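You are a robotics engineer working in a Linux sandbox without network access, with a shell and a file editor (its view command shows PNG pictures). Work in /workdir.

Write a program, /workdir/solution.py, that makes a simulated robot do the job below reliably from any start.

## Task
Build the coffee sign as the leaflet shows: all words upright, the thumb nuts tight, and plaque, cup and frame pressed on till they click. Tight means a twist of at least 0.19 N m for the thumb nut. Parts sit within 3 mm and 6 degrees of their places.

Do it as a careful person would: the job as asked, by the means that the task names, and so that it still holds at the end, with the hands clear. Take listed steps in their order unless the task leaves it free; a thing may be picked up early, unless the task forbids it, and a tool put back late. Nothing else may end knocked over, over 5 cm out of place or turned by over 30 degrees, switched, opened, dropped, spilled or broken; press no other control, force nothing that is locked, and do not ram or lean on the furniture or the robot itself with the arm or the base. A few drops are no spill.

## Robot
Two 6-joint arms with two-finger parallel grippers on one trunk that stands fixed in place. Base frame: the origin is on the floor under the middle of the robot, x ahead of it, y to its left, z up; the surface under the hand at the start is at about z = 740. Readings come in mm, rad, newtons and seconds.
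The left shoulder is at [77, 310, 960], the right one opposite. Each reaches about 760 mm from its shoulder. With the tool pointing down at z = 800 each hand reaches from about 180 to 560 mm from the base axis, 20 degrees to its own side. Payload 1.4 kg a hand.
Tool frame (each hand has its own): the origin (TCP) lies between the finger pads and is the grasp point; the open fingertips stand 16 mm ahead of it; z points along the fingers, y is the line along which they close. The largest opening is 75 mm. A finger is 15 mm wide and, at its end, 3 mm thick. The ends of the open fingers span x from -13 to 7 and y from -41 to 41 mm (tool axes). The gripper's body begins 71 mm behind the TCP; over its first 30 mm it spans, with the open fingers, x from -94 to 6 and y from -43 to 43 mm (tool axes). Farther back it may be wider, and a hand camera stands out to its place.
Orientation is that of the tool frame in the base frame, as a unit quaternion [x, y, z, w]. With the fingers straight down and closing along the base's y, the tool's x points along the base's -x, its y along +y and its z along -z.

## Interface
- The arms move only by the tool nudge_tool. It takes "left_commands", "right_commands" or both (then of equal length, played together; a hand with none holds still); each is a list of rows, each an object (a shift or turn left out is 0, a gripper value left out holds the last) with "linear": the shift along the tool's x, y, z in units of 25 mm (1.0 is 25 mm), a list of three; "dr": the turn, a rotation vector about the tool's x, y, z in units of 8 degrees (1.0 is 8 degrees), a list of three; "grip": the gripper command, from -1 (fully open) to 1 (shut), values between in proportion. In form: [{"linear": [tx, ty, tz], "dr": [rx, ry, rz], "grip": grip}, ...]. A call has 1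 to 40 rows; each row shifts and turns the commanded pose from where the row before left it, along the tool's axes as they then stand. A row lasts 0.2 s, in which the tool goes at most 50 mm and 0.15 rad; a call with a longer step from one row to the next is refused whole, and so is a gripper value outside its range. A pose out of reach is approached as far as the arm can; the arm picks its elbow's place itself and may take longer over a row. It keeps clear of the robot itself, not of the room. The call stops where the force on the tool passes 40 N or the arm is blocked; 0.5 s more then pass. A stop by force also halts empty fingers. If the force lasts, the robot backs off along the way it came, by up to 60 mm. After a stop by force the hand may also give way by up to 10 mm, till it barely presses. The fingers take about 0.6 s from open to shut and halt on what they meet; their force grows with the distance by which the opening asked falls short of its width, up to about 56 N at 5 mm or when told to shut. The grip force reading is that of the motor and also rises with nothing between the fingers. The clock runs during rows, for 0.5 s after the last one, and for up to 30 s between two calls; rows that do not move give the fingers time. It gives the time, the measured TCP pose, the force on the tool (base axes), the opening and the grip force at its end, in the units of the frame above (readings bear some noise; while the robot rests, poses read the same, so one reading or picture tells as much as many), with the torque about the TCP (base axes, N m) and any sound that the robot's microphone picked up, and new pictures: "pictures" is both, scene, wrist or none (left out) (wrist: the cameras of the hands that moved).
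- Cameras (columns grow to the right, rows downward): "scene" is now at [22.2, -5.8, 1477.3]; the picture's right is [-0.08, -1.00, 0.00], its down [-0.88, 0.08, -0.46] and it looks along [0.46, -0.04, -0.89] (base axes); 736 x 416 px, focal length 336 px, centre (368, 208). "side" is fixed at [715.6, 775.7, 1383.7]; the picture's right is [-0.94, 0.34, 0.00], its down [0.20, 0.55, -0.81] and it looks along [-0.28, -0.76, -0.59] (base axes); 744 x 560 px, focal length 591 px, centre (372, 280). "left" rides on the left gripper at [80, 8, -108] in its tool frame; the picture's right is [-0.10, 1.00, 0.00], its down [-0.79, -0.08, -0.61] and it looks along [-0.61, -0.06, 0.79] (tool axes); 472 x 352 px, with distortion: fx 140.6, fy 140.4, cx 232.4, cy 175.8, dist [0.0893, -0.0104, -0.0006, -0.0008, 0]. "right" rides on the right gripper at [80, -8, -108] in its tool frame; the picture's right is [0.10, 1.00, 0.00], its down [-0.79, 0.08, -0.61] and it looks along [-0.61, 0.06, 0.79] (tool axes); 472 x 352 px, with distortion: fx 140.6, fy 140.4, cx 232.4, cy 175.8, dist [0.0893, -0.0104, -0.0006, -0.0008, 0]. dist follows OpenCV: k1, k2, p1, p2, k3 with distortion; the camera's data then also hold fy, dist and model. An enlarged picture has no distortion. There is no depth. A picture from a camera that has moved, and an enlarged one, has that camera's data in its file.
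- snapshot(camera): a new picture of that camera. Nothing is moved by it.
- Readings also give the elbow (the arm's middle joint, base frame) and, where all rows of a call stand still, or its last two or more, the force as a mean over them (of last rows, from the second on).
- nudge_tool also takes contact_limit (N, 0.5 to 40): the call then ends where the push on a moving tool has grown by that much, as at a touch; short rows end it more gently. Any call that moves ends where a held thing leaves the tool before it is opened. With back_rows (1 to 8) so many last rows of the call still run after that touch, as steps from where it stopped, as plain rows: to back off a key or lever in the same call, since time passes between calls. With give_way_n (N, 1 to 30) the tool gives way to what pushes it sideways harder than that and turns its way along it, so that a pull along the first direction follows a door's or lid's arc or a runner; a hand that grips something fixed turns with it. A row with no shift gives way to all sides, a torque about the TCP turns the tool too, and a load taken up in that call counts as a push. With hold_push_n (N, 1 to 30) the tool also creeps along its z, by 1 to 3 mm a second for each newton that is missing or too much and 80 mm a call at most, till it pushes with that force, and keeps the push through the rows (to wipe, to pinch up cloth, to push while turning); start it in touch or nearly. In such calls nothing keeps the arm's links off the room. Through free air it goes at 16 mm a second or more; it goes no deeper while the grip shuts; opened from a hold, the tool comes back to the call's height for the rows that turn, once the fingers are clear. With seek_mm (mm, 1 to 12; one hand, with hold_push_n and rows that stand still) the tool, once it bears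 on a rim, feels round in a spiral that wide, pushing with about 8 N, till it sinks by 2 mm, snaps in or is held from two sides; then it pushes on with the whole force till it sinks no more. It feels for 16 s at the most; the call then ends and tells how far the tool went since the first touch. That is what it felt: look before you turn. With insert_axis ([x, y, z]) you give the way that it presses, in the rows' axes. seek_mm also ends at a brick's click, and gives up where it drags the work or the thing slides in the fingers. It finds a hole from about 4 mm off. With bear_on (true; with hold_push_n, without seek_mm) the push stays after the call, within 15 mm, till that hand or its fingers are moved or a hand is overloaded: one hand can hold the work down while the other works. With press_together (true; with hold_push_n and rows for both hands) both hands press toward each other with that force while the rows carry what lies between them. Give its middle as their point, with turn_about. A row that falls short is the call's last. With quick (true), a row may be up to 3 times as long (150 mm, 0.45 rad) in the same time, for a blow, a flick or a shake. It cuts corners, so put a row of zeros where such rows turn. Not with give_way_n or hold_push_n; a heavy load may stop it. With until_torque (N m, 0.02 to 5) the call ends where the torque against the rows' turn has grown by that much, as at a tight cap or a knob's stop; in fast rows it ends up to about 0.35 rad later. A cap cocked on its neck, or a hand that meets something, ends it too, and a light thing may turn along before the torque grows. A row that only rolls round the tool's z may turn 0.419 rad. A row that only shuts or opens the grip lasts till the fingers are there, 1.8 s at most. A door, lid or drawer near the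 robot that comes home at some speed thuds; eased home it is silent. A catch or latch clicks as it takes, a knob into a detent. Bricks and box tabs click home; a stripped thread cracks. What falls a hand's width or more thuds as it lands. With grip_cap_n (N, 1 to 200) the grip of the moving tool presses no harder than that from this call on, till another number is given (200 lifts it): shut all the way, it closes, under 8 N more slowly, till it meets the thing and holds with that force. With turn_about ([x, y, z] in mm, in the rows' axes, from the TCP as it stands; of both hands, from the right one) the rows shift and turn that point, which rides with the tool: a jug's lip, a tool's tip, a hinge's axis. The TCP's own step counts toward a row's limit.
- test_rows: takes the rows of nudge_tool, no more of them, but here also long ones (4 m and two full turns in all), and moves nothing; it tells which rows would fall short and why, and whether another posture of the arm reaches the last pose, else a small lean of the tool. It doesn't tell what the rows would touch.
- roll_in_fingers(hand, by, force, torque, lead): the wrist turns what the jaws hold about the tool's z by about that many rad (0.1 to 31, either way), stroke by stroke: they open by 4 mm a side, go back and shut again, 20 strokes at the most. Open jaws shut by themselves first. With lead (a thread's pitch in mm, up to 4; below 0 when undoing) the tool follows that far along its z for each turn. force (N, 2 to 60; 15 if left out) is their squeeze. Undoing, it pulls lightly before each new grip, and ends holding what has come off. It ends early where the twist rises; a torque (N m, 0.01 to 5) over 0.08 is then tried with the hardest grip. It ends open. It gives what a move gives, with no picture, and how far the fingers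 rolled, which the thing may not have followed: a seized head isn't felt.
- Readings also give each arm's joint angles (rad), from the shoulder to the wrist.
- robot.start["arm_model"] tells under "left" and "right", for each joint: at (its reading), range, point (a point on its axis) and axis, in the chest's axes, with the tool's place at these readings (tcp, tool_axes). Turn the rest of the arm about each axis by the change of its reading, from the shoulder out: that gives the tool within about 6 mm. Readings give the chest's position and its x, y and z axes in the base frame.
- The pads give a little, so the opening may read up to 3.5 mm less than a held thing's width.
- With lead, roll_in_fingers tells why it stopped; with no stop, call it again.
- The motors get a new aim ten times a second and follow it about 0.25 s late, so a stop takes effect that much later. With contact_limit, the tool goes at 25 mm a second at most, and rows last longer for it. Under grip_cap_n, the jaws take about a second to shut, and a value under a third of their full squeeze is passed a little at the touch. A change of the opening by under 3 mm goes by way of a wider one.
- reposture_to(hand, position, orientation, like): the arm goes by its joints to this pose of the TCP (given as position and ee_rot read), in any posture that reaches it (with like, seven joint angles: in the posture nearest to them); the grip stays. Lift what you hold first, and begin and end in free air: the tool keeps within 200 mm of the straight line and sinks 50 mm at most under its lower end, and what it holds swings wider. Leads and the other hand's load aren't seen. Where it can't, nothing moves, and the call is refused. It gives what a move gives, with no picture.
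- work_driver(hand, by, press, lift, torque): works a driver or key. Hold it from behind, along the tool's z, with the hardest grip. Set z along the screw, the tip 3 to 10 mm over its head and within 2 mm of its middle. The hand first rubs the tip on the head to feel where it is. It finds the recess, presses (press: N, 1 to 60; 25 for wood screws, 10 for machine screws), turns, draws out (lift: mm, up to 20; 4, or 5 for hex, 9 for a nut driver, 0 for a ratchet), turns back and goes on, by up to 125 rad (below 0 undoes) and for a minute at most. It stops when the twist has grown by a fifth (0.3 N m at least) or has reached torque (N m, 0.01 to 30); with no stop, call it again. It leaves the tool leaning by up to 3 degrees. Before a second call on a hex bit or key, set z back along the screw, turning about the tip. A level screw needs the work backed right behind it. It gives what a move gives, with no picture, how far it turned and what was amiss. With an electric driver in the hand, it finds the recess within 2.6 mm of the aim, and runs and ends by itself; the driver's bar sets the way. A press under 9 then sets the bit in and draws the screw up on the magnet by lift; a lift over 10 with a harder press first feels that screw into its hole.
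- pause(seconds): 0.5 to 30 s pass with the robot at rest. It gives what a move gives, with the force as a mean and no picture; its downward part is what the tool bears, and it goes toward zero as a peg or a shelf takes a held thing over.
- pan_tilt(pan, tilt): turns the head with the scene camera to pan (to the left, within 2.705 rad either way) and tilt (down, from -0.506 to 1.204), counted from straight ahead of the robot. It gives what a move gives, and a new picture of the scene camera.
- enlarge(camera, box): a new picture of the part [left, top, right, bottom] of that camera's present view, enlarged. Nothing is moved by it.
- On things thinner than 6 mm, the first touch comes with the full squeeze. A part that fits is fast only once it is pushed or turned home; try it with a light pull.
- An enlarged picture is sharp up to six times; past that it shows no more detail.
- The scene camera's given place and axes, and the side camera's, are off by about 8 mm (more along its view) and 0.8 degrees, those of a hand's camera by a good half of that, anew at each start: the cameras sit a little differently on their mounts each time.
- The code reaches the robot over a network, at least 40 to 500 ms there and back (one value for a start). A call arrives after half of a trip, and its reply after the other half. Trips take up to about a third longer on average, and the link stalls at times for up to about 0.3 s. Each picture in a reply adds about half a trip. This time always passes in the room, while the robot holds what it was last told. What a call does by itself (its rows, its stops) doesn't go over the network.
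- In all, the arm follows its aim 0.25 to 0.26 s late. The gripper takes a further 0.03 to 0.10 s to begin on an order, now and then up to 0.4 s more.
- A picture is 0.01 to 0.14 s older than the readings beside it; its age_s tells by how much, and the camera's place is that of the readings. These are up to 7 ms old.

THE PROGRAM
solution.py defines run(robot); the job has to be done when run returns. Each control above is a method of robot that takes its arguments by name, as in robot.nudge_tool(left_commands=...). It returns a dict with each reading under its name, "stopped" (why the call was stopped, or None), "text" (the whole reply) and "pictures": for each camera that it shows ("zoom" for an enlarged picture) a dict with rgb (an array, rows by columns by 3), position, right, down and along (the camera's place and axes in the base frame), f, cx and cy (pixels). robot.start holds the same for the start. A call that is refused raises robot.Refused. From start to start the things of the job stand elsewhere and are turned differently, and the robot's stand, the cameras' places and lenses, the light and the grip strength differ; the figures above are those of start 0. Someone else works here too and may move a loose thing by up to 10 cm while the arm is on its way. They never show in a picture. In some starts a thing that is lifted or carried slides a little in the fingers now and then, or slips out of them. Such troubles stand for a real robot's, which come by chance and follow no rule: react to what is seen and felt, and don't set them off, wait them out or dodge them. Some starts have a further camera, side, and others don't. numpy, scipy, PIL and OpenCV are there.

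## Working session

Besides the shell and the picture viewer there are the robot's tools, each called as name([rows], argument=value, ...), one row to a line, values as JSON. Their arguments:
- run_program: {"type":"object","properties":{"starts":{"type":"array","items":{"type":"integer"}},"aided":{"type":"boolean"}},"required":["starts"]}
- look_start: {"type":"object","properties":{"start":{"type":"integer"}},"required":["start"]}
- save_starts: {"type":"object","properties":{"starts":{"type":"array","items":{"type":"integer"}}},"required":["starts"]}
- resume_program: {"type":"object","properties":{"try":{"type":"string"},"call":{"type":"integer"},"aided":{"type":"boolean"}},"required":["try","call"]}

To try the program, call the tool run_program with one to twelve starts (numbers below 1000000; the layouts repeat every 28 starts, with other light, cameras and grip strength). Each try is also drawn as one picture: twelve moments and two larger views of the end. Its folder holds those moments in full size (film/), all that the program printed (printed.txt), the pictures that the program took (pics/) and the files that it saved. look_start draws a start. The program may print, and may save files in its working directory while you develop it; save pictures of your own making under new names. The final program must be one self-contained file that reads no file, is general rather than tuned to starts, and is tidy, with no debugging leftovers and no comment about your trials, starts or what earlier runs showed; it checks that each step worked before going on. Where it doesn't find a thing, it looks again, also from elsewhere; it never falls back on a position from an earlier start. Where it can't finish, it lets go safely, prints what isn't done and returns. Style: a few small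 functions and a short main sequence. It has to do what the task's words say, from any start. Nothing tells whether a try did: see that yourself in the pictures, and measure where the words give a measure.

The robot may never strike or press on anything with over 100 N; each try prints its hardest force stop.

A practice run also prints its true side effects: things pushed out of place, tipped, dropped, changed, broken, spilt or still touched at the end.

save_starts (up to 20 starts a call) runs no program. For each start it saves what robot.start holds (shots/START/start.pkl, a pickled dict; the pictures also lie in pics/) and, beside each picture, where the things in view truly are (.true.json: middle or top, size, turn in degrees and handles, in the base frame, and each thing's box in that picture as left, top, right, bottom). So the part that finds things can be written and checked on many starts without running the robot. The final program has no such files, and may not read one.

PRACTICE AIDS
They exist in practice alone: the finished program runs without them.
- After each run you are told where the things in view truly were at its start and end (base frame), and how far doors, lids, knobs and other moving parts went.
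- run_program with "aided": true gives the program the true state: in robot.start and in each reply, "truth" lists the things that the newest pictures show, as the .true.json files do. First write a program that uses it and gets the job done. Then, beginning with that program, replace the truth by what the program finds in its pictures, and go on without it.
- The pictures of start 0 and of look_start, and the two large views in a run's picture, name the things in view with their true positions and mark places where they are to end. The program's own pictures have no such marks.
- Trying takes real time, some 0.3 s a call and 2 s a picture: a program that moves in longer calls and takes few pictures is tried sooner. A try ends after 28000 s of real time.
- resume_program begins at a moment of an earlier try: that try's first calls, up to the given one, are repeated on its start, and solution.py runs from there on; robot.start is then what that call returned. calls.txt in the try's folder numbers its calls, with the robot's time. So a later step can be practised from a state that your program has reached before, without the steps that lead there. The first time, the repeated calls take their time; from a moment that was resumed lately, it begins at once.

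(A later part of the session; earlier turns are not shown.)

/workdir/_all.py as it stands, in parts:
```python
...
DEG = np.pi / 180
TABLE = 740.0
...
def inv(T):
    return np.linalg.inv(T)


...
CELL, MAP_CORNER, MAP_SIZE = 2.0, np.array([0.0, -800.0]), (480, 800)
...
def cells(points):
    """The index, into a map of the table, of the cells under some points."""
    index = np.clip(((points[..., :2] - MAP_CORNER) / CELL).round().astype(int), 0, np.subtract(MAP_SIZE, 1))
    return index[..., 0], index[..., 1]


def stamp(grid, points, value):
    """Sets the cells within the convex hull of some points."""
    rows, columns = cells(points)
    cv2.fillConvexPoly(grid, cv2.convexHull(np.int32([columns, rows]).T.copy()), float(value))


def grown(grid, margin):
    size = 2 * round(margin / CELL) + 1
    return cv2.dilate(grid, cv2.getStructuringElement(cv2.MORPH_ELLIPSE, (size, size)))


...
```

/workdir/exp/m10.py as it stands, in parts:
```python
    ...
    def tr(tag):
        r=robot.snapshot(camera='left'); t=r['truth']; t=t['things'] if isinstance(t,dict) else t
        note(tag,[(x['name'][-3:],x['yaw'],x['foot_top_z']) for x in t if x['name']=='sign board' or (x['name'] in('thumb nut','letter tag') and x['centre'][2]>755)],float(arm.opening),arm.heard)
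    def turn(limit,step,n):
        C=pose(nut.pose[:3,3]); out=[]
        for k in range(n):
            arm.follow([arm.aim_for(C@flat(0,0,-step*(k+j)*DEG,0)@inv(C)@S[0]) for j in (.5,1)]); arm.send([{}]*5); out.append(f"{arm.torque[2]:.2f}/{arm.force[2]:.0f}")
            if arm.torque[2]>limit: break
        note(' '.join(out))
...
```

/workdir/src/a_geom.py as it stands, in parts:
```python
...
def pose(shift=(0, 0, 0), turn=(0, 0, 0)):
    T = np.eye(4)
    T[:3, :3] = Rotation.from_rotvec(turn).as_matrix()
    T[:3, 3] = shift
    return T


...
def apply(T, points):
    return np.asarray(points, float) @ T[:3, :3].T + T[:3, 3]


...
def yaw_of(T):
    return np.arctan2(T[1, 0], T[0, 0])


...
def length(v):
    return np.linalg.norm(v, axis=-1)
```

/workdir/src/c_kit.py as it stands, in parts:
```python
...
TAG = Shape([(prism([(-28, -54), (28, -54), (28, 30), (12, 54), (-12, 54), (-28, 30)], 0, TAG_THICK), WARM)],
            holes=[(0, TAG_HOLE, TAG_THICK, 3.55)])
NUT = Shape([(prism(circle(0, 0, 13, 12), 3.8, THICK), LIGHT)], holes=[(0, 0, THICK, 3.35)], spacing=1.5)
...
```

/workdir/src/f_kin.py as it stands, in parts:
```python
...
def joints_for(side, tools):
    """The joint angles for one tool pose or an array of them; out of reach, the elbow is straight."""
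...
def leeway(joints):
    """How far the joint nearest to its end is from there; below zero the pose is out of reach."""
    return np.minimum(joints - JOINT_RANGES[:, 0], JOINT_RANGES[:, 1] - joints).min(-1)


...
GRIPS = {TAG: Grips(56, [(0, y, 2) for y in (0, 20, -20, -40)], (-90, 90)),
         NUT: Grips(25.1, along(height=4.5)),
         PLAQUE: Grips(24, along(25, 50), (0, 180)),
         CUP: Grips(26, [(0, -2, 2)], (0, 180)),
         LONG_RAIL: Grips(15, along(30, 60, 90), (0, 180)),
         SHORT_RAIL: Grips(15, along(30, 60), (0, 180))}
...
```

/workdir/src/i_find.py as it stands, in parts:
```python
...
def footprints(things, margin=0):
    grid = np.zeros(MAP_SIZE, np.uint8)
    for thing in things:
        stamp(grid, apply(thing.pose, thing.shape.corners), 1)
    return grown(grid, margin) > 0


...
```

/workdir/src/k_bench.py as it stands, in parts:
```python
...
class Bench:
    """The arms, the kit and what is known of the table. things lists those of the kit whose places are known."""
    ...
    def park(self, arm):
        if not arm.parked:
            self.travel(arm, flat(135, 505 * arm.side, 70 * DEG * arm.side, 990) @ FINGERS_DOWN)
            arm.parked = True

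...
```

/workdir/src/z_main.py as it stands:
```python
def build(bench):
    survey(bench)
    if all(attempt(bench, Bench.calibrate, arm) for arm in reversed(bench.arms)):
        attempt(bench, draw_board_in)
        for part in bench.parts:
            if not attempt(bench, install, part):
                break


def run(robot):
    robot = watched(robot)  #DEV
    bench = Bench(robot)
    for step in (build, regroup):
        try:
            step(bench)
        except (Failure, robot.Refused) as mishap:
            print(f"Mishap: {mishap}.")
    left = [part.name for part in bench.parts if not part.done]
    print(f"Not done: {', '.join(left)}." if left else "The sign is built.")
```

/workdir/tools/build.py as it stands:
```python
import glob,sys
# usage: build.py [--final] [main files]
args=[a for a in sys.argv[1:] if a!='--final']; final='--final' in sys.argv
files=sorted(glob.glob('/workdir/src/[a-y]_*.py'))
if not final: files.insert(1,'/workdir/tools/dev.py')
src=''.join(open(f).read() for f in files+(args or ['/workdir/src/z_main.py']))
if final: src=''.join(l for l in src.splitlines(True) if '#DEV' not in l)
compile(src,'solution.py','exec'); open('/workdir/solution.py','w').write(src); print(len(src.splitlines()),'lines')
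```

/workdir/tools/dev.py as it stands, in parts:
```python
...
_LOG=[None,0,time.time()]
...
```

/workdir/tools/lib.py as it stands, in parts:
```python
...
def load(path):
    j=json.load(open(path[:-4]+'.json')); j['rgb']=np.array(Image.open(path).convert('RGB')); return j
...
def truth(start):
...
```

```bash
cd /workdir && sed -i '/bench.things.remove(arm.held)/d' src/r_build.py && cat > tools/mock.py <<'EOF'
class Fake:
    Refused=KeyError
    def __init__(s,st):
        s.start=pickle.load(open(f'/workdir/shots/{st%28}/start.pkl','rb')); s.r={k:v for k,v in s.start.items() if k!='pictures'}; s.n=0; s.rows=0; s.worst=9; s.turn={}
        s.T={h:pose(s.r[h+'_position'],Rotation.from_quat(s.r[h+'_ee_rot']).as_rotvec()) for h in('left','right')}; s.g={'left':None,'right':None}
    def near(s,h,m=1):
        tip=apply(s.T[h],(1,0,13)); return [t for t in s.bench.things if any((f@np.r_[apply(inv(t.pose),tip),1]).max()<m for f in t.shape.faces)]
    def nudge_tool(s,**kw):
        s.n+=1; s.r=dict(s.r,stopped=None,text='')
        for h,side in(('left',1),('right',-1)):
            arm=s.bench.arms[side<0]; T0=s.T[h]; g=s.g[h] or (s.near(h,6)[-1] if 'hold_push_n' in kw and h+'_commands' in kw else None)
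            for row in kw.get(h+'_commands',[]):
                s.rows+=1; l=np.array(row.get('linear',[0,0,0]))*25; r=np.array(row.get('dr',[0,0,0]))*8*DEG; assert length(l)<50 and length(r)<.15,(l,r)
                s.T[h]=s.T[h]@pose(l,r); s.worst=min(s.worst,leeway(joints_for(side,s.T[h])))
                if 'grip' in row:
                    w=(1-row['grip'])*37.5; s.g[h]=None
                    if w==0 and s.near(h): s.g[h]=t=s.near(h)[-1]; w=GRIPS[t.shape].width if t.shape in GRIPS else 5
                    s.r[h+'_opening']=w
            s.r[h+'_position']=s.T[h][:3,3]; s.r[h+'_ee_rot']=Rotation.from_matrix(s.T[h][:3,:3]).as_quat(); s.r[h+'_ft_force']=[0,0,0]; s.r[h+'_ft_torque']=[0,0,0]
            if arm.held:
                z=(s.T[h]@arm.held.local)[2,3]-TABLE; d=(31 if arm.held.shape is NUT else 14)-z
                if d>0 and footprints([s.bench.board])[cells(s.T[h][:,3])]: s.r[h+'_ft_force']=[0,0,d*2]; s.r['text']='heard: snap'*(arm.held.shape not in(TAG,NUT)); s.r[h+'_position']=s.T[h][:3,3]+(0,0,d)
            elif g and g.parent is None: g.local=pose((*(s.T[h]-T0)[:2,3],0))@g.local
            elif g and g.shape is NUT:
                s.turn[g]=s.turn.get(g,0)-yaw_of(s.T[h]@inv(T0)); g.local=g.local.copy(); g.local[2,3]=31-s.turn[g]/6.28; s.r[h+'_ft_torque']=[0,0,.5*(s.turn[g]>38)]
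                if s.turn[g]>38 and 'until_torque' in kw: s.r['stopped']='torque'; s.T[h]=T0; s.r[h+'_position']=T0[:3,3]; s.r[h+'_ee_rot']=Rotation.from_matrix(T0[:3,:3]).as_quat()
        return s.r
class FakeFit:
    def support(s,b): return 1
    quality=support
def mock_bench(st):
    r=Fake(st); b=r.bench=Bench(r); tr=truth(st); np.random.default_rng(st).shuffle(tr)
    for p in [b.board,*b.parts]:
        t=[t for t in tr if t.shape is p.shape][0]; tr.remove(t); p.local=t.local; b.things.append(p)
    g=np.zeros(MAP_SIZE,np.uint8); stamp(g,np.vstack([apply(t.pose,t.shape.corners) for t in b.things]),1); b.tabletop=grown(g,10)>0
    b.looks=0
    def look(*a,**k): b.looks+=1; return FakeFit()
    b.look=look
    return b
EOF
cat > exp/t9.py <<'EOF'
exec(open('/workdir/tools/lib.py').read()); exec(open('/workdir/tools/mock.py').read()); exec(open('/workdir/src/z_main.py').read())
import io,re
def survey(b):
    for a in b.arms: b.park(a)
for s in map(int,sys.argv[1:]):
    _LOG[0]=io.StringIO(); t0=time.time(); b=mock_bench(s); build(b); L=_LOG[0].getvalue(); open(f'/tmp/mock{s}.txt','w').write(L)
    print(s,'done',sum(p.done for p in b.parts),'calls',b.robot.n,'looks',b.looks,'worst',round(b.robot.worst,2),'puts',re.findall(r'^put (\w+ ?\w*)',L,re.M),'drag',L.count(' drag '),'lean',min(map(float,re.findall(r'^reach.* (\S+)$',L,re.M))),re.findall(r'^tighten \w+ nut (\w)\w+ (\d+).0 (\S+)',L,re.M),round(time.time()-t0),flush=True)
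EOF
export OMP_NUM_THREADS=1; (python3 exp/t9.py $(seq 0 13) > /tmp/a.txt 2>&1 & python3 exp/t9.py $(seq 14 27) > /tmp/b.txt 2>&1; wait); cat /tmp/a.txt /tmp/b.txt | tr -d "'," | cut -c1-250
```

```text
Traceback (most recent call last):
  File "/workdir/exp/t9.py" line 6 in <module>
    _LOG[0]=io.StringIO(); t0=time.time(); b=mock_bench(s); build(b); L=_LOG[0].getvalue(); open(f/tmp/mock{s}.txtw).write(L)
                                                            ~~~~~^^^
  File "<string>" line 3 in build
  File "<string>" line 3 in <genexpr>
  File "/workdir/_all.py" line 1468 in attempt
    step(bench *arguments)
    ~~~~^^^^^^^^^^^^^^^^^^^
  File "/workdir/_all.py" line 990 in calibrate
    views.append(arm.camera.view_of(np.vstack([apply(t.pose t.shape.corners) for t in arm.tips]) 14))
                 ~~~~~~~~~~~~~~~~~~^^^^^^^^^^^^^^^^^^^^^^^^^^^^^^^^^^^^^^^^^^^^^^^^^^^^^^^^^^^^^^^^^^^
  File "/workdir/_all.py" line 602 in view_of
    return self.enlarge(np.vstack([(p[: :2] + m) / np.maximum(p[: 2:] 20) for m in (-margin margin)]))
           ~~~~~~~~~~~~^^^^^^^^^^^^^^^^^^^^^^^^^^^^^^^^^^^^^^^^^^^^^^^^^^^^^^^^^^^^^^^^^^^^^^^^^^^^^^^^^^^
  File "/workdir/_all.py" line 597 in enlarge
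    return View(self.robot.enlarge(camera=self.name box=box)["pictures"]["zoom"] self)
                ^^^^^^^^^^^^^^^^^^
AttributeError: Fake object has no attribute enlarge
Traceback (most recent call last):
  File "/workdir/exp/t9.py" line 6 in <module>
    _LOG[0]=io.StringIO(); t0=time.time(); b=mock_bench(s); build(b); L=_LOG[0].getvalue(); open(f/tmp/mock{s}.txtw).write(L)
                                                            ~~~~~^^^
  File "<string>" line 3 in build
  File "<string>" line 3 in <genexpr>
  File "/workdir/_all.py" line 1468 in attempt
    step(bench *arguments)
    ~~~~^^^^^^^^^^^^^^^^^^^
  File "/workdir/_all.py" line 990 in calibrate
    views.append(arm.camera.view_of(np.vstack([apply(t.pose t.shape.corners) for t in arm.tips]) 14))
                 ~~~~~~~~~~~~~~~~~~^^^^^^^^^^^^^^^^^^^^^^^^^^^^^^^^^^^^^^^^^^^^^^^^^^^^^^^^^^^^^^^^^^^
  File "/workdir/_all.py" line 602 in view_of
    return self.enlarge(np.vstack([(p[: :2] + m) / np.maximum(p[: 2:] 20) for m in (-margin margin)]))
           ~~~~~~~~~~~~^^^^^^^^^^^^^^^^^^^^^^^^^^^^^^^^^^^^^^^^^^^^^^^^^^^^^^^^^^^^^^^^^^^^^^^^^^^^^^^^^^^
  File "/workdir/_all.py" line 597 in enlarge
    return View(self.robot.enlarge(camera=self.name box=box)["pictures"]["zoom"] self)
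                ^^^^^^^^^^^^^^^^^^
AttributeError: Fake object has no attribute enlarge
```

```bash
cd /workdir && sed -i 's/^import io,re/import io,re; Bench.calibrate=lambda b,a:0/' exp/t9.py; export OMP_NUM_THREADS=1; (python3 exp/t9.py $(seq 0 13) > /tmp/a.txt 2>&1 & python3 exp/t9.py $(seq 14 27) > /tmp/b.txt 2>&1; wait); cat /tmp/a.txt /tmp/b.txt | tr -d "'," | cut -c1-250 | tail -40
```

```text
Mishap: the CO nut does not run down its stud.
Mishap: the CO nut does not run down its stud.
16 done 3 calls 659 looks 134 worst 0.02 puts [CO nut plaque  CO tag EE tag CO nut] drag 0 lean -37.0 [(r 210 -10.0) (r 210 -10.0) (r 210 -10.0) (r 210 -10.0) (r 210 -10.0)] 14
Mishap: the fingers missed the EE tag.
Mishap: the fingers missed the EE tag.
Mishap: the fingers missed the EE tag.
Mishap: the fingers missed the EE tag.
Mishap: the fingers missed the EE tag.
17 done 2 calls 131 looks 27 worst 0.15 puts [EE nut cup  EE tag] drag 0 lean -44.0 [] 12
Mishap: the FF nut does not run down its stud.
Mishap: the FF nut does not run down its stud.
Mishap: the FF nut does not run down its stud.
Mishap: the FF nut does not run down its stud.
Mishap: the FF nut does not run down its stud.
18 done 4 calls 730 looks 149 worst 0.03 puts [cup  plaque ] drag 0 lean -44.0 [(r 120 -29.0) (r 210 -10.0) (r 210 -10.0) (r 210 -10.0) (r 210 -10.0) (r 210 -10.0)] 11
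Traceback (most recent call last):
  File "/workdir/exp/t9.py" line 6 in <module>
    _LOG[0]=io.StringIO(); t0=time.time(); b=mock_bench(s); build(b); L=_LOG[0].getvalue(); open(f/tmp/mock{s}.txtw).write(L)
                                                            ~~~~~^^^
  File "<string>" line 6 in build
  File "/workdir/_all.py" line 1468 in attempt
    step(bench *arguments)
    ~~~~^^^^^^^^^^^^^^^^^^^
  File "/workdir/_all.py" line 1434 in install
    place(bench part)
    ~~~~~^^^^^^^^^^^^^
  File "/workdir/_all.py" line 1356 in place
    arm seat = fetch(bench part)
                ~~~~~^^^^^^^^^^^^^
  File "/workdir/_all.py" line 1282 in fetch
    drag_free(bench part)
    ~~~~~~~~~^^^^^^^^^^^^^
  File "/workdir/_all.py" line 1261 in drag_free
    arm.send([{}] * 8 **pressing)
    ~~~~~~~~^^^^^^^^^^^^^^^^^^^^^^
  File "/workdir/_all.py" line 677 in send
    self.take(self.robot.nudge_tool(**{self.hand + "_commands": rows[first:first + 40]} **options))
              ~~~~~~~~~~~~~~~~~~~~~^^^^^^^^^^^^^^^^^^^^^^^^^^^^^^^^^^^^^^^^^^^^^^^^^^^^^^^^^^^^^^^^
  File "<string>" line 11 in nudge_tool
IndexError: list index out of range
```

```bash
cd /workdir && sed -i 's/def near(s,h,m=1)/def near(s,h,m=4)/; s/(1,0,13)/(1,0,11)/; s/s.near(h,6)/s.near(h,14)/; s/s.turn.get(g,0)-yaw_of(s.T\[h\]@inv(T0))/s.turn.get(g,0)+(1-yaw_of(s.T[h]@inv(T0)))%6.2832-1/' tools/mock.py; export OMP_NUM_THREADS=1; (python3 exp/t9.py $(seq 0 13) > /tmp/a.txt 2>&1 & python3 exp/t9.py $(seq 14 27) > /tmp/b.txt 2>&1; wait); cat /tmp/a.txt /tmp/b.txt | tr -d "'," | sed 's/\.0)/)/g' | uniq | cut -c1-250 | tail -40
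```

```text
Mishap: the fingers missed the EE tag.
0 done 2 calls 119 looks 24 worst 0.05 puts [plaque  EE tag] drag 0 lean -20.0 [] 6
1 done 12 calls 426 looks 104 worst 0.06 puts [CO tag FF tag] drag 0 lean -44.0 [(r 210 12) (r 180 0) (r 210 0)] 10
2 done 12 calls 474 looks 113 worst 0.09 puts [cup  plaque ] drag 0 lean -37.0 [(l 210 -10) (l 120 -29) (r 180 -10)] 13
3 done 12 calls 505 looks 119 worst 0.09 puts [CO nut cup  plaque  EE nut] drag 0 lean -44.0 [(r 120 -29) (r 180 -10) (r 210 0)] 18
4 done 12 calls 495 looks 118 worst 0.06 puts [plaque  CO tag FF tag EE tag left rail] drag 0 lean -29.0 [(l 180 -10) (l 150 -29) (r 210 -10)] 13
5 done 12 calls 448 looks 108 worst 0.08 puts [plaque  FF tag EE nut] drag 0 lean -37.0 [(l 210 -10) (r 210 -10) (r 180 -10)] 14
6 done 12 calls 434 looks 105 worst 0.07 puts [plaque  left rail] drag 0 lean -37.0 [(l 180 -10) (l 210 -10) (r 210 -10)] 11
7 done 12 calls 437 looks 105 worst 0.09 puts [plaque  EE nut] drag 0 lean -29.0 [(l 210 -10) (r 210 -10) (r 180 -10)] 11
8 done 12 calls 446 looks 108 worst 0.09 puts [lower rail left rail] drag 0 lean -29.0 [(l 180 -10) (l 180 -10) (r 180 -10)] 11
9 done 12 calls 460 looks 111 worst 0.08 puts [cup  plaque  EE tag left rail] drag 0 lean -44.0 [(l 210 -10) (r 210 -10) (r 180 -10)] 17
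10 done 12 calls 516 looks 121 worst 0.09 puts [CO nut right rail FF tag upper rail left rail] drag 1 lean -44.0 [(l 180 -10) (l 180 -10) (r 150 -29)] 17
Mishap: the fingers missed the EE tag.
11 done 2 calls 95 looks 20 worst 0.03 puts [EE tag] drag 0 lean -29.0 [] 2
12 done 12 calls 502 looks 118 worst 0.05 puts [plaque  FF tag EE nut upper rail] drag 1 lean -44.0 [(l 180 -10) (r 150 -20) (r 180 -10)] 17
13 done 12 calls 468 looks 113 worst 0.09 puts [EE nut cup  CO tag plaque ] drag 0 lean -37.0 [(l 150 -37) (r 210 -10) (r 210 0)] 12
14 done 12 calls 467 looks 112 worst 0.09 puts [FF nut plaque  left rail] drag 0 lean -37.0 [(l 180 -10) (l 180 -10) (r 180 -10)] 16
Mishap: the fingers missed the FF tag.
15 done 1 calls 97 looks 18 worst 0.09 puts [plaque  FF tag] drag 0 lean -20.0 [] 4
16 done 12 calls 485 looks 116 worst 0.13 puts [CO nut plaque  CO tag EE tag CO nut] drag 0 lean -37.0 [(r 210 -10) (r 180 -10) (r 180 0)] 14
Mishap: the fingers missed the EE tag.
17 done 2 calls 131 looks 27 worst 0.15 puts [EE nut cup  EE tag] drag 0 lean -44.0 [] 14
18 done 12 calls 474 looks 113 worst 0.09 puts [cup  plaque ] drag 0 lean -44.0 [(r 120 -29) (r 210 -10) (r 180 0)] 12
19 done 12 calls 482 looks 115 worst 0.09 puts [cup  plaque  CO tag EE tag left rail] drag 1 lean -37.0 [(l 180 -10) (l 210 -10) (r 210 -10)] 15
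20 done 12 calls 470 looks 113 worst 0.1 puts [plaque  CO tag EE tag CO nut] drag 0 lean -29.0 [(r 180 -10) (r 180 -10) (r 210 0)] 16
21 done 12 calls 470 looks 112 worst 0.04 puts [plaque  EE tag left rail] drag 0 lean -29.0 [(l 180 -10) (l 150 -37) (r 210 -10)] 13
22 done 12 calls 480 looks 115 worst 0.06 puts [cup  plaque  CO tag FF tag] drag 0 lean -37.0 [(l 210 -10) (l 150 -29) (r 180 -10)] 21
23 done 12 calls 508 looks 121 worst 0.06 puts [FF nut plaque  CO tag EE tag] drag 0 lean -37.0 [(l 120 -29) (r 180 -10) (r 180 -10)] 12
24 done 12 calls 505 looks 120 worst 0.06 puts [cup  plaque  CO tag EE tag left rail] drag 0 lean -44.0 [(l 180 -10) (r 150 -29) (r 180 -10)] 20
25 done 12 calls 502 looks 119 worst 0.09 puts [cup  plaque  FF tag EE tag FF nut EE nut] drag 0 lean -37.0 [(r 210 -10) (r 180 -10) (r 180 0)] 20
26 done 12 calls 446 looks 108 worst 0.09 puts [EE tag EE nut] drag 0 lean -29.0 [(l 210 -10) (r 150 -29) (r 180 -10)] 12
27 done 12 calls 519 looks 123 worst 0.09 puts [EE nut left rail CO tag FF tag EE tag cup  plaque  right rail] drag 0 lean -29.0 [(r 180 0) (l 210 0) (l 210 12)] 21
```

```bash
cd /workdir && grep -v -e pushed -e "in hand" /tmp/mock11.txt | tail -22 | head -8; python3 tools/build.py
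```

```text
 gripped 56.0 [0 0 0]
put EE tag [288. 112.  45.]
fetch EE tag 0.0 1.0 1.16
reach EE tag right [288. 112.  45.] [-0.   -0.93] -10.0
 gripped 26.0 [0 0 0]
MISHAP the fingers missed the EE tag
fetch EE tag 0.0 1.0 1.16
reach EE tag right [288. 112.  45.] [-0.   -0.93] -10.0
1496 lines
```

run_program(starts=[10,29,32,48])

```text
start 10: the program ran to its end; ended at 119 s after 128 calls; force stops 0; side effects: none; picture: runs/022_start10/film.png
truly, at the start (base frame, mm): sign board middle [557.0, 72.0, 758.0], turned -93.0 degrees; letter tag middle [554.0, 267.0, 745.0], turned -95.0 degrees; letter tag middle [704.0, 435.0, 745.0], turned 156.0 degrees; letter tag middle [550.0, 357.0, 745.0], turned -106.0 degrees; long frame rail middle [535.0, -114.0, 747.0], turned 8.0 degrees; short frame rail middle [334.0, -52.0, 747.0], turned -17.0 degrees; long frame rail middle [503.0, -189.0, 747.0], turned 5.0 degrees; short frame rail middle [535.0, -340.0, 747.0], turned 99.0 degrees; word plaque middle [410.0, 264.0, 747.0], turned 178.0 degrees; cup ornament middle [470.0, -243.0, 747.0], turned -179.0 degrees; thumb nut middle [341.0, 488.0, 747.0], turned -24.0 degrees; thumb nut middle [366.0, 94.0, 747.0], turned -68.0 degrees; thumb nut middle [417.0, 335.0, 747.0], turned 23.0 degrees; partition wall middle [431.0, -443.0, 783.0], turned -90.0 degrees; end wall middle [486.0, -443.0, 787.0], turned -90.0 degrees; porch railing middle [431.0, -557.0, 767.0], turned -90.0 degrees
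truly, at the end (base frame, mm): sign board middle [557.0, 72.0, 758.0], turned -93.0 degrees; letter tag middle [554.0, 267.0, 745.0], turned -95.0 degrees; letter tag middle [704.0, 435.0, 745.0], turned 156.0 degrees; letter tag middle [550.0, 357.0, 745.0], turned -106.0 degrees; long frame rail middle [535.0, -114.0, 747.0], turned 8.0 degrees; short frame rail middle [334.0, -52.0, 747.0], turned -17.0 degrees; long frame rail middle [503.0, -189.0, 747.0], turned 5.0 degrees; short frame rail middle [535.0, -340.0, 747.0], turned 99.0 degrees; word plaque middle [410.0, 264.0, 747.0], turned 178.0 degrees; cup ornament middle [470.0, -243.0, 747.0], turned -179.0 degrees; thumb nut middle [341.0, 488.0, 747.0], turned -24.0 degrees; thumb nut middle [366.0, 94.0, 747.0], turned -68.0 degrees; thumb nut middle [417.0, 335.0, 747.0], turned 23.0 degrees; partition wall middle [431.0, -443.0, 783.0], turned -90.0 degrees; porch railing middle [431.0, -557.0, 767.0], turned -90.0 degrees; model bed middle [381.0, -675.0, 758.0], turned -95.0 degrees
Mishap: the board was not found.
Mishap: the board was not found.
Mishap: the board was not found.
Mishap: the board was not found.
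Mishap: the board was not found.
Not done: CO tag, FF tag, EE tag, CO nut, FF nut, EE nut, cup, plaque, upper rail, lower rail, left rail, right rail.

start 29: the program ran to its end; ended at 92 s after 128 calls; force stops 0; side effects: none; picture: runs/022_start29/film.png
truly, at the start (base frame, mm): sign board middle [479.0, -144.0, 758.0], turned 97.0 degrees; letter tag middle [371.0, 227.0, 745.0], turned 50.0 degrees; letter tag middle [660.0, 227.0, 745.0], turned 99.0 degrees; letter tag middle [497.0, 78.0, 745.0], turned -92.0 degrees; long frame rail middle [459.0, -329.0, 747.0], turned 4.0 degrees; short frame rail middle [477.0, -477.0, 747.0], turned -83.0 degrees; long frame rail middle [469.0, -388.0, 747.0], turned 0.0 degrees; short frame rail middle [393.0, -434.0, 747.0], turned 89.0 degrees; word plaque middle [321.0, -125.0, 747.0], turned -90.0 degrees; cup ornament middle [286.0, -382.0, 747.0], turned -94.0 degrees; thumb nut middle [604.0, 107.0, 747.0], turned 112.0 degrees; thumb nut middle [267.0, -70.0, 747.0], turned -60.0 degrees; thumb nut middle [367.0, 89.0, 747.0], turned -81.0 degrees
truly, at the end (base frame, mm): sign board middle [479.0, -144.0, 758.0], turned 97.0 degrees; letter tag middle [371.0, 227.0, 745.0], turned 50.0 degrees; letter tag middle [660.0, 227.0, 745.0], turned 99.0 degrees; letter tag middle [497.0, 78.0, 745.0], turned -92.0 degrees; long frame rail middle [459.0, -329.0, 747.0], turned 4.0 degrees; short frame rail middle [477.0, -477.0, 747.0], turned -83.0 degrees; long frame rail middle [469.0, -388.0, 747.0], turned 0.0 degrees; short frame rail middle [393.0, -434.0, 747.0], turned 89.0 degrees; word plaque middle [321.0, -125.0, 747.0], turned -90.0 degrees; cup ornament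 middle [286.0, -382.0, 747.0], turned -94.0 degrees; thumb nut middle [604.0, 107.0, 747.0], turned 112.0 degrees; thumb nut middle [267.0, -70.0, 747.0], turned -60.0 degrees; thumb nut middle [367.0, 89.0, 747.0], turned -81.0 degrees; partition wall middle [381.0, -643.0, 783.0], turned -90.0 degrees; end wall middle [436.0, -643.0, 787.0], turned -90.0 degrees; porch railing middle [381.0, -757.0, 767.0], turned -90.0 degrees
Mishap: the board was not found.
Mishap: the board was not found.
Mishap: the board was not found.
Mishap: the board was not found.
Mishap: the board was not found.
Not done: CO tag, FF tag, EE tag, CO nut, FF nut, EE nut, cup, plaque, upper rail, lower rail, left rail, right rail.

start 32: the program ran to its end; ended at 120 s after 128 calls; force stops 0; side effects: none; picture: runs/022_start32/film.png
truly, at the start (base frame, mm): sign board middle [488.0, 8.0, 758.0], turned -91.0 degrees; letter tag middle [337.0, 392.0, 745.0], turned 100.0 degrees; letter tag middle [511.0, 399.0, 745.0], turned 62.0 degrees; letter tag middle [488.0, 233.0, 745.0], turned 118.0 degrees; long frame rail middle [418.0, -168.0, 747.0], turned -1.0 degrees; short frame rail middle [505.0, -314.0, 747.0], turned 110.0 degrees; long frame rail middle [431.0, -224.0, 747.0], turned -4.0 degrees; short frame rail middle [505.0, -397.0, 747.0], turned -93.0 degrees; word plaque middle [299.0, 41.0, 747.0], turned -69.0 degrees; cup ornament middle [231.0, -104.0, 747.0], turned 2.0 degrees; thumb nut middle [288.0, -96.0, 747.0], turned -135.0 degrees; thumb nut middle [247.0, 306.0, 747.0], turned -106.0 degrees; thumb nut middle [306.0, 195.0, 747.0], turned 172.0 degrees; partition wall middle [331.0, -493.0, 783.0], turned -90.0 degrees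; end wall middle [386.0, -493.0, 787.0], turned -90.0 degrees; leaflet middle [729.0, -91.0, 873.0], turned -96.0 degrees
truly, at the end (base frame, mm): sign board middle [488.0, 8.0, 758.0], turned -91.0 degrees; letter tag middle [337.0, 392.0, 745.0], turned 100.0 degrees; letter tag middle [511.0, 399.0, 745.0], turned 62.0 degrees; letter tag middle [488.0, 233.0, 745.0], turned 118.0 degrees; long frame rail middle [418.0, -168.0, 747.0], turned -1.0 degrees; short frame rail middle [505.0, -314.0, 747.0], turned 110.0 degrees; long frame rail middle [431.0, -224.0, 747.0], turned -4.0 degrees; short frame rail middle [505.0, -397.0, 747.0], turned -93.0 degrees; word plaque middle [299.0, 41.0, 747.0], turned -69.0 degrees; cup ornament middle [231.0, -104.0, 747.0], turned 2.0 degrees; thumb nut middle [288.0, -96.0, 747.0], turned -135.0 degrees; thumb nut middle [247.0, 306.0, 747.0], turned -106.0 degrees; thumb nut middle [306.0, 195.0, 747.0], turned 172.0 degrees; partition wall middle [331.0, -493.0, 783.0], turned -90.0 degrees; porch railing middle [331.0, -607.0, 767.0], turned -90.0 degrees; end wall middle [386.0, -493.0, 787.0], turned -90.0 degrees
Mishap: the board was not found.
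Mishap: the board was not found.
Mishap: the board was not found.
Mishap: the board was not found.
Mishap: the board was not found.
Not done: CO tag, FF tag, EE tag, CO nut, FF nut, EE nut, cup, plaque, upper rail, lower rail, left rail, right rail.

start 48: the program ran to its end; ended at 2227 s after 1153 calls; force stops 0; side effects: none; picture: runs/022_start48/film.png
truly, at the start (base frame, mm): sign board middle [514.0, -141.0, 758.0], turned -83.0 degrees; letter tag middle [494.0, 79.0, 745.0], turned -77.0 degrees; letter tag middle [595.0, 220.0, 745.0], turned 59.0 degrees; letter tag middle [316.0, 159.0, 745.0], turned -173.0 degrees; long frame rail middle [483.0, -345.0, 747.0], turned -176.0 degrees; short frame rail middle [433.0, -443.0, 747.0], turned -95.0 degrees; long frame rail middle [457.0, -541.0, 747.0], turned -1.0 degrees; short frame rail middle [470.0, -508.0, 747.0], turned -91.0 degrees; word plaque middle [312.0, -214.0, 747.0], turned 114.0 degrees; cup ornament middle [475.0, -394.0, 747.0], turned 8.0 degrees; thumb nut middle [392.0, 97.0, 747.0], turned -58.0 degrees; thumb nut middle [357.0, 39.0, 747.0], turned 139.0 degrees; thumb nut middle [427.0, 166.0, 747.0], turned -93.0 degrees; partition wall middle [381.0, -643.0, 783.0], turned -90.0 degrees; end wall middle [436.0, -643.0, 787.0], turned -90.0 degrees; notched wall middle [491.0, -700.0, 787.0], turned -90.0 degrees
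truly, at the end (base frame, mm): sign board middle [475.0, -136.0, 758.0], turned -88.0 degrees; letter tag middle [492.0, -58.0, 759.0], turned -88.0 degrees; letter tag middle [494.0, -135.0, 759.0], turned -88.0 degrees; letter tag middle [497.0, -213.0, 759.0], turned -88.0 degrees; long frame rail middle [568.0, -132.0, 761.0], turned 92.0 degrees; short frame rail middle [480.0, -268.0, 761.0], turned -88.0 degrees; long frame rail middle [383.0, -139.0, 761.0], turned 92.0 degrees; short frame rail middle [471.0, -3.0, 762.0], turned -88.0 degrees; word plaque middle [412.0, -106.0, 761.0], turned -88.0 degrees; cup ornament middle [416.0, -219.0, 761.0], turned -89.0 degrees; thumb nut middle [535.0, -212.0, 772.0], turned -110.0 degrees; thumb nut middle [532.0, -134.0, 772.0], turned 6.0 degrees; thumb nut middle [529.0, -56.0, 772.0], turned -57.0 degrees; partition wall middle [381.0, -643.0, 783.0], turned -90.0 degrees; end wall middle [436.0, -643.0, 787.0], turned -90.0 degrees; porch railing middle [381.0, -757.0, 767.0], turned -90.0 degrees
Mishap: the EE nut slipped out of the fingers.
Mishap: the board is not where it should be.
Mishap: the board is not where it should be.
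Mishap: the board is not where it should be.
Mishap: the board is not where it should be.
The sign is built.
```

```bash
cd /workdir; tools/lg 022_start48 look "in hand" mount gripped " nut [0-9]" "turned.*\[\]$" " miss " "find [TLPSC]" "  ink" "  tags" fetch stopover | cut -c1-170
```

```text
 find BOARD 1 [(0.83, 531.0, -128.0, -83.0)]
 head [0.12 -1.84 -2.68 -0.45 -0.23 0.14] board:0.89
 find NUT 3 [(0.93, 434.0, 181.0, 59.0), (0.86, 366.0, 52.0, 46.0), (0.84, 400.0, 112.0, 2.0), (0.58, 799.0, -234.0, 59.0)]
 head [-0.23 -2.7 -3.69 -0.52 -0.17 0.15] #1 board:0.89
reach plaque right [323.78 -201.53 114.48] [-1. 0.] 0.0
put plaque [384. -384. 180.]
 pushed 9.0 1.4 [0.4 0.8 3.7] False [0.24 -0.35 -8.12]
reach board right [525.12 -124.78 -82.65] [13.97 -61.74] 0.0
 find BOARD 1 [(0.86, 483.0, -124.0, -84.0)]
 head [-0.04 -1.54 -3.29 -0.45 -0.19 0.2 ] board:0.88
 find NUT 3 [(0.93, 434.0, 181.0, 60.0), (0.85, 365.0, 52.0, 17.0), (0.84, 400.0, 111.0, 2.0)]
 head [-0.93 -2.17 -3.71 -0.49 -0.14 0.19] #18 board:0.88
reach CO tag right [502.43 94.28 -75.79] [-0. -4.46] -29.0
 pushed 9.0 1.2 [-3. -1.5 0.3] False [-0.84 -0.31 -9.87]
 depth [0.52 -0.55 16.03 -0.12 0.1 -0.08] 16.19
 pushed 22.56 0.3 [-3.3 -1.5 10.8] False [-0.14 -0.41 -17.57]
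 depth [0.39 0.53 0.76 -0.01 0.15 -0.15] 0.84
reach FF tag left [601.27 238.67 59.36] [-0. 2.82] -20.0
put FF tag [336. -160. 0.]
 pushed 9.0 0.0 [-0.8 2.7 1.9] False [1.04 -1.19 -7.37]
reach FF tag right [338.58 -159.94 0.31] [0. 1.] 0.0
 pushed 9.0 0.8 [-4. -1.5 0.4] False [-0.07 0.07 -8.44]
 depth [-0.13 -0.18 17.68 -0.05 -0.08 0.02] 17.77
 pushed 25.78 0.4 [-1. 1.1 11.6] False [-0.27 0.07 -18.44]
 depth [-0.07 0.33 0.47 0.16 -0.11 -0.03] 0.65
reach EE tag left [322.61 172.1 -172.05] [0. 1.] 0.0
put EE tag [336. 128. -22.5]
 pushed 9.0 0.6 [-1.6 1.4 7.7] False [-1.02 -0.18 -7.33]
reach EE tag right [336.56 129.52 -22.69] [-0. -0.93] -10.0
 pushed 9.0 1.4 [-4.3 -0.5 0.5] False [-0.58 0.26 -10.08]
 depth [0.09 -0.74 15.61 0.01 -0.29 -0. ] 15.76
 pushed 22.56 0.5 [-1.1 -1.4 11.9] False [-1.18 0.56 -17.98]
 depth [-0.03 0.05 -0.06 0.24 -0.25 -0.04] 0.22
reach CO nut left [434.18 180.81 59.77] [4.31 1.15] -29.0
 pushed 15.0 1.3 [0.3 1.7 7.9] False [-1.08 0.15 -10.81]
 depth [0.13 0.15 -0.37 0.53 0.71 -0.43] -0.17
tighten CO nut right 120.0 -20.0
 tight 33.13 [0. 0.16 0.2 0.31 0.35 0.42 0.41]
reach FF nut right [365.31 51.65 17.22] [0.97 0.26] 0.0
 pushed 12.0 1.4 [5.9 1.8 7.5] False [-0.44 0.41 -8.81]
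 depth [-0.4 -0.24 0.72 -0.03 -0.14 0.31] 0.76
tighten FF nut right 180.0 -10.0
 tight 35.95 [0. 0.25 0.2 0.21 0.27 0.29 0.37 0.41 0.49]
reach EE nut right [399.78 111.7 2.24] [0.71 -0.71] 0.0
STOP stopped in row 2 (right hand): the held thing left the tool; the commanded pose is now the measured one
MISHAP the EE nut slipped out of the fingers
 find BOARD 1 [(0.9, 486.0, -122.0, -88.0)]
 head [-0.87 -2.18 -2.79 -0.43 -0.03 0.32] board:0.92 CO tag:0.96 FF tag:0.86 EE tag:0.96 CO nut:0.85 FF nut:0.88
 find NUT 1 [(0.85, 402.0, 110.0, 14.0)]
 head [-1.6 -2.5 -2.9 -0.45 0.01 0.3 ] #96 board:0.90 CO tag:0.96 FF tag:0.85 EE tag:0.96 CO nut:0.85 FF nut:0.88
reach EE nut right [401.9 110.53 13.5 ] [-0.71 0.71] 0.0
 pushed 12.0 1.1 [3.5 1.3 6.2] False [0.27 0.07 -9.8 ]
 depth [0.41 0.35 -0.62 0.23 -0.58 0.16] -0.48
tighten EE nut right 180.0 -10.0
 tight 40.91 [0. 0.25 0.29 0.32 0.36 0.42]
reach cup right [486.15 -379.29 8.65] [1. -2.] 0.0
 heard: snap
 pushed 17.0 0.9 [-4.1 -0.4 15.5] True [-0.72 0.01 -11.91]
 depth [0.01 -0.2 0.38 -0.07 0.18 -0.17] 0.46
reach plaque right [385.1 -383.24 179.65] [-3.27 0. ] 12.0
 heard: snap
 pushed 20.4 1.1 [-4.7 0.5 12. ] True [0.18 -0.51 -12.77]
 depth [0.05 -0.06 0.4 0.03 -0.2 0.06] 0.64
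reach upper rail right [496.12 -331.53 4.49] [31. 0.] 0.0
 heard: snap
 pushed 20.4 -1.9 [-3.7 -0.1 8.8] True [-0.52 0.08 -13.08]
 depth [-0.35 -0.27 -0.01 -0.45 0.04 0.12] 0.15
reach lower rail right [472.9 -527.95 -0.18] [-32.82 0. ] -20.0
 heard: snap
 pushed 17.0 0.4 [-4.9 -3.4 17. ] True [-0.63 0.34 -13.06]
 depth [-0.04 -0.18 -0.43 -0.24 -0.15 -0.02] -0.02
reach left rail right [485.71 -494.15 179.52] [0.93 -0. ] -10.0
 poor #141 [0.88, 0.58]
 poor #143 [0.85, 0.59]
 poor #145 [0.95, 0.6]
 poor #147 [0.94, 0.6]
 poor #149 [0.94, 0.65]
 poor #151 [0.95, 0.63]
 heard: snap
 pushed 27.2 1.7 [-4.1 -3.1 20.6] True [-0.49 -0.25 -14.4 ]
 heard: pop
 poor #153 [0.95, 0.65]
 depth [0. -0.52 0.17 -0.42 -1.13 0.37] 1.88
 heard: pop
 poor #155 [0.0]
MISHAP the board is not where it should be
 find BOARD 1 []
 find BOARD 1 [(0.88, 482.0, -119.0, -87.0)]
 head [-3.12 -1.11 -3.11 -0.48 0.06 0.21] board:0.78 CO tag:0.96 FF tag:0.70 EE tag:0.96 CO nut:0.84 FF nut:0.91 EE nut:0.83 cup:0.90 plaque:0.97 upper rail:0.96 lower ra
 head [-3.45 -1.02 -3.01 -0.48 0.08 0.2 ] #157 board:0.78 CO tag:0.96 FF tag:0.70 EE tag:0.96 CO nut:0.84 FF nut:0.91 EE nut:0.84 cup:0.91 plaque:0.97 upper rail:0.96 low
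reach right rail right [443.24 -426.99 175.88] [-1. 0.] 0.0
 poor #160 [0.84, 0.38]
MISHAP the board is not where it should be
 find BOARD 1 []
 find BOARD 1 [(0.89, 482.0, -120.0, -87.0)]
 head [-2.9 -0.69 -3. -0.46 0.1 0.23] board:0.80 CO tag:0.96 FF tag:0.72 EE tag:0.96 CO nut:0.83 FF nut:0.90 EE nut:0.85 cup:0.89 plaque:0.97 upper rail:0.96 lower rail:0
 head [-2.93 -0.67 -2.98 -0.46 0.1 0.23] #162 board:0.80 CO tag:0.96 FF tag:0.72 EE tag:0.96 CO nut:0.83 FF nut:0.90 EE nut:0.85 cup:0.89 plaque:0.97 upper rail:0.96 lowe
put right rail [320. 32. -90.]
 pushed 9.0 0.8 [0.4 2.1 3.6] False [-0.43 -0.44 -6.15]
 find BOARD 1 []
 find BOARD 1 [(0.88, 482.0, -120.0, -87.0)]
 head [-2.8 -0.81 -3.1 -0.47 0.09 0.24] board:0.77 CO tag:0.96 FF tag:0.72 EE tag:0.96 CO nut:0.84 FF nut:0.88 EE nut:0.84 cup:0.90 plaque:0.97 upper rail:0.96 lower rail
 head [-2.31 -1.26 -3.55 -0.49 0.05 0.27] #164 board:0.77 CO tag:0.96 FF tag:0.72 EE tag:0.96 CO nut:0.84 FF nut:0.87 EE nut:0.84 cup:0.90 plaque:0.97 upper rail:0.95 low
reach right rail right [319. 32.18 89.94] [1. 0.] 0.0
 poor #167 [0.86, 0.48]
 poor #169 [0.83, 0.26]
MISHAP the board is not where it should be
 find BOARD 1 []
 find BOARD 1 [(0.89, 482.0, -121.0, -87.0)]
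 head [-1.94 -0.41 -3.4 -0.46 0.09 0.28] board:0.83 CO tag:0.96 FF tag:0.72 EE tag:0.96 CO nut:0.84 FF nut:0.91 EE nut:0.85 cup:0.90 plaque:0.97 upper rail:0.96 lower rai
 head [-1.95 -0.39 -3.39 -0.46 0.09 0.28] #171 board:0.83 CO tag:0.96 FF tag:0.72 EE tag:0.96 CO nut:0.84 FF nut:0.91 EE nut:0.85 cup:0.90 plaque:0.97 upper rail:0.96 low
put right rail [496. -416. 67.5]
 pushed 9.0 0.8 [0.5 0.3 4.1] False [-1.07 -0.36 -6.8 ]
 find BOARD 1 [(0.9, 484.0, -123.0, -87.0)]
 head [-1.63 -0.63 -3.37 -0.48 0.06 0.31] board:0.88 CO tag:0.96 FF tag:0.85 EE tag:0.96 CO nut:0.84 FF nut:0.87 EE nut:0.82 cup:0.93 plaque:0.98 upper rail:0.95 lower ra
 head [-2.11 -0.53 -3.33 -0.48 0.09 0.29] #173 board:0.88 CO tag:0.96 FF tag:0.85 EE tag:0.96 CO nut:0.84 FF nut:0.87 EE nut:0.82 cup:0.93 plaque:0.98 upper rail:0.95 low
reach right rail right [495.14 -415.98 67.01] [1. 0.] 0.0
 poor #176 [0.83, 0.54]
 poor #178 [0.83, 0.49]
 heard: snap
 pushed 20.4 -0.5 [-1.5 0.3 12.5] True [0.23 0.31 -13.05]
 poor #180 [0.86, 0.55]
 depth [0.45 0.04 -0.92 -0.11 0.26 0.17] -0.53
 poor #182 [0.0]
MISHAP the board is not where it should be
 find BOARD 1 []
 find BOARD 1 [(0.75, 482.0, -121.0, -87.0)]
 head [-2.63 -0.61 -3.5 -0.5 0.12 0.22] board:0.36 CO tag:0.96 FF tag:0.73 EE tag:0.96 CO nut:0.85 FF nut:0.90 EE nut:0.84 cup:0.90 plaque:0.97 upper rail:0.95 lower rail
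 head [-2.64 -0.61 -3.49 -0.5 0.12 0.21] #184 board:0.37 CO tag:0.96 FF tag:0.73 EE tag:0.96 CO nut:0.85 FF nut:0.91 EE nut:0.84 cup:0.90 plaque:0.97 upper rail:0.95 lowe
 find BOARD 1 []
 find BOARD 1 []
 find BOARD 1 []
```

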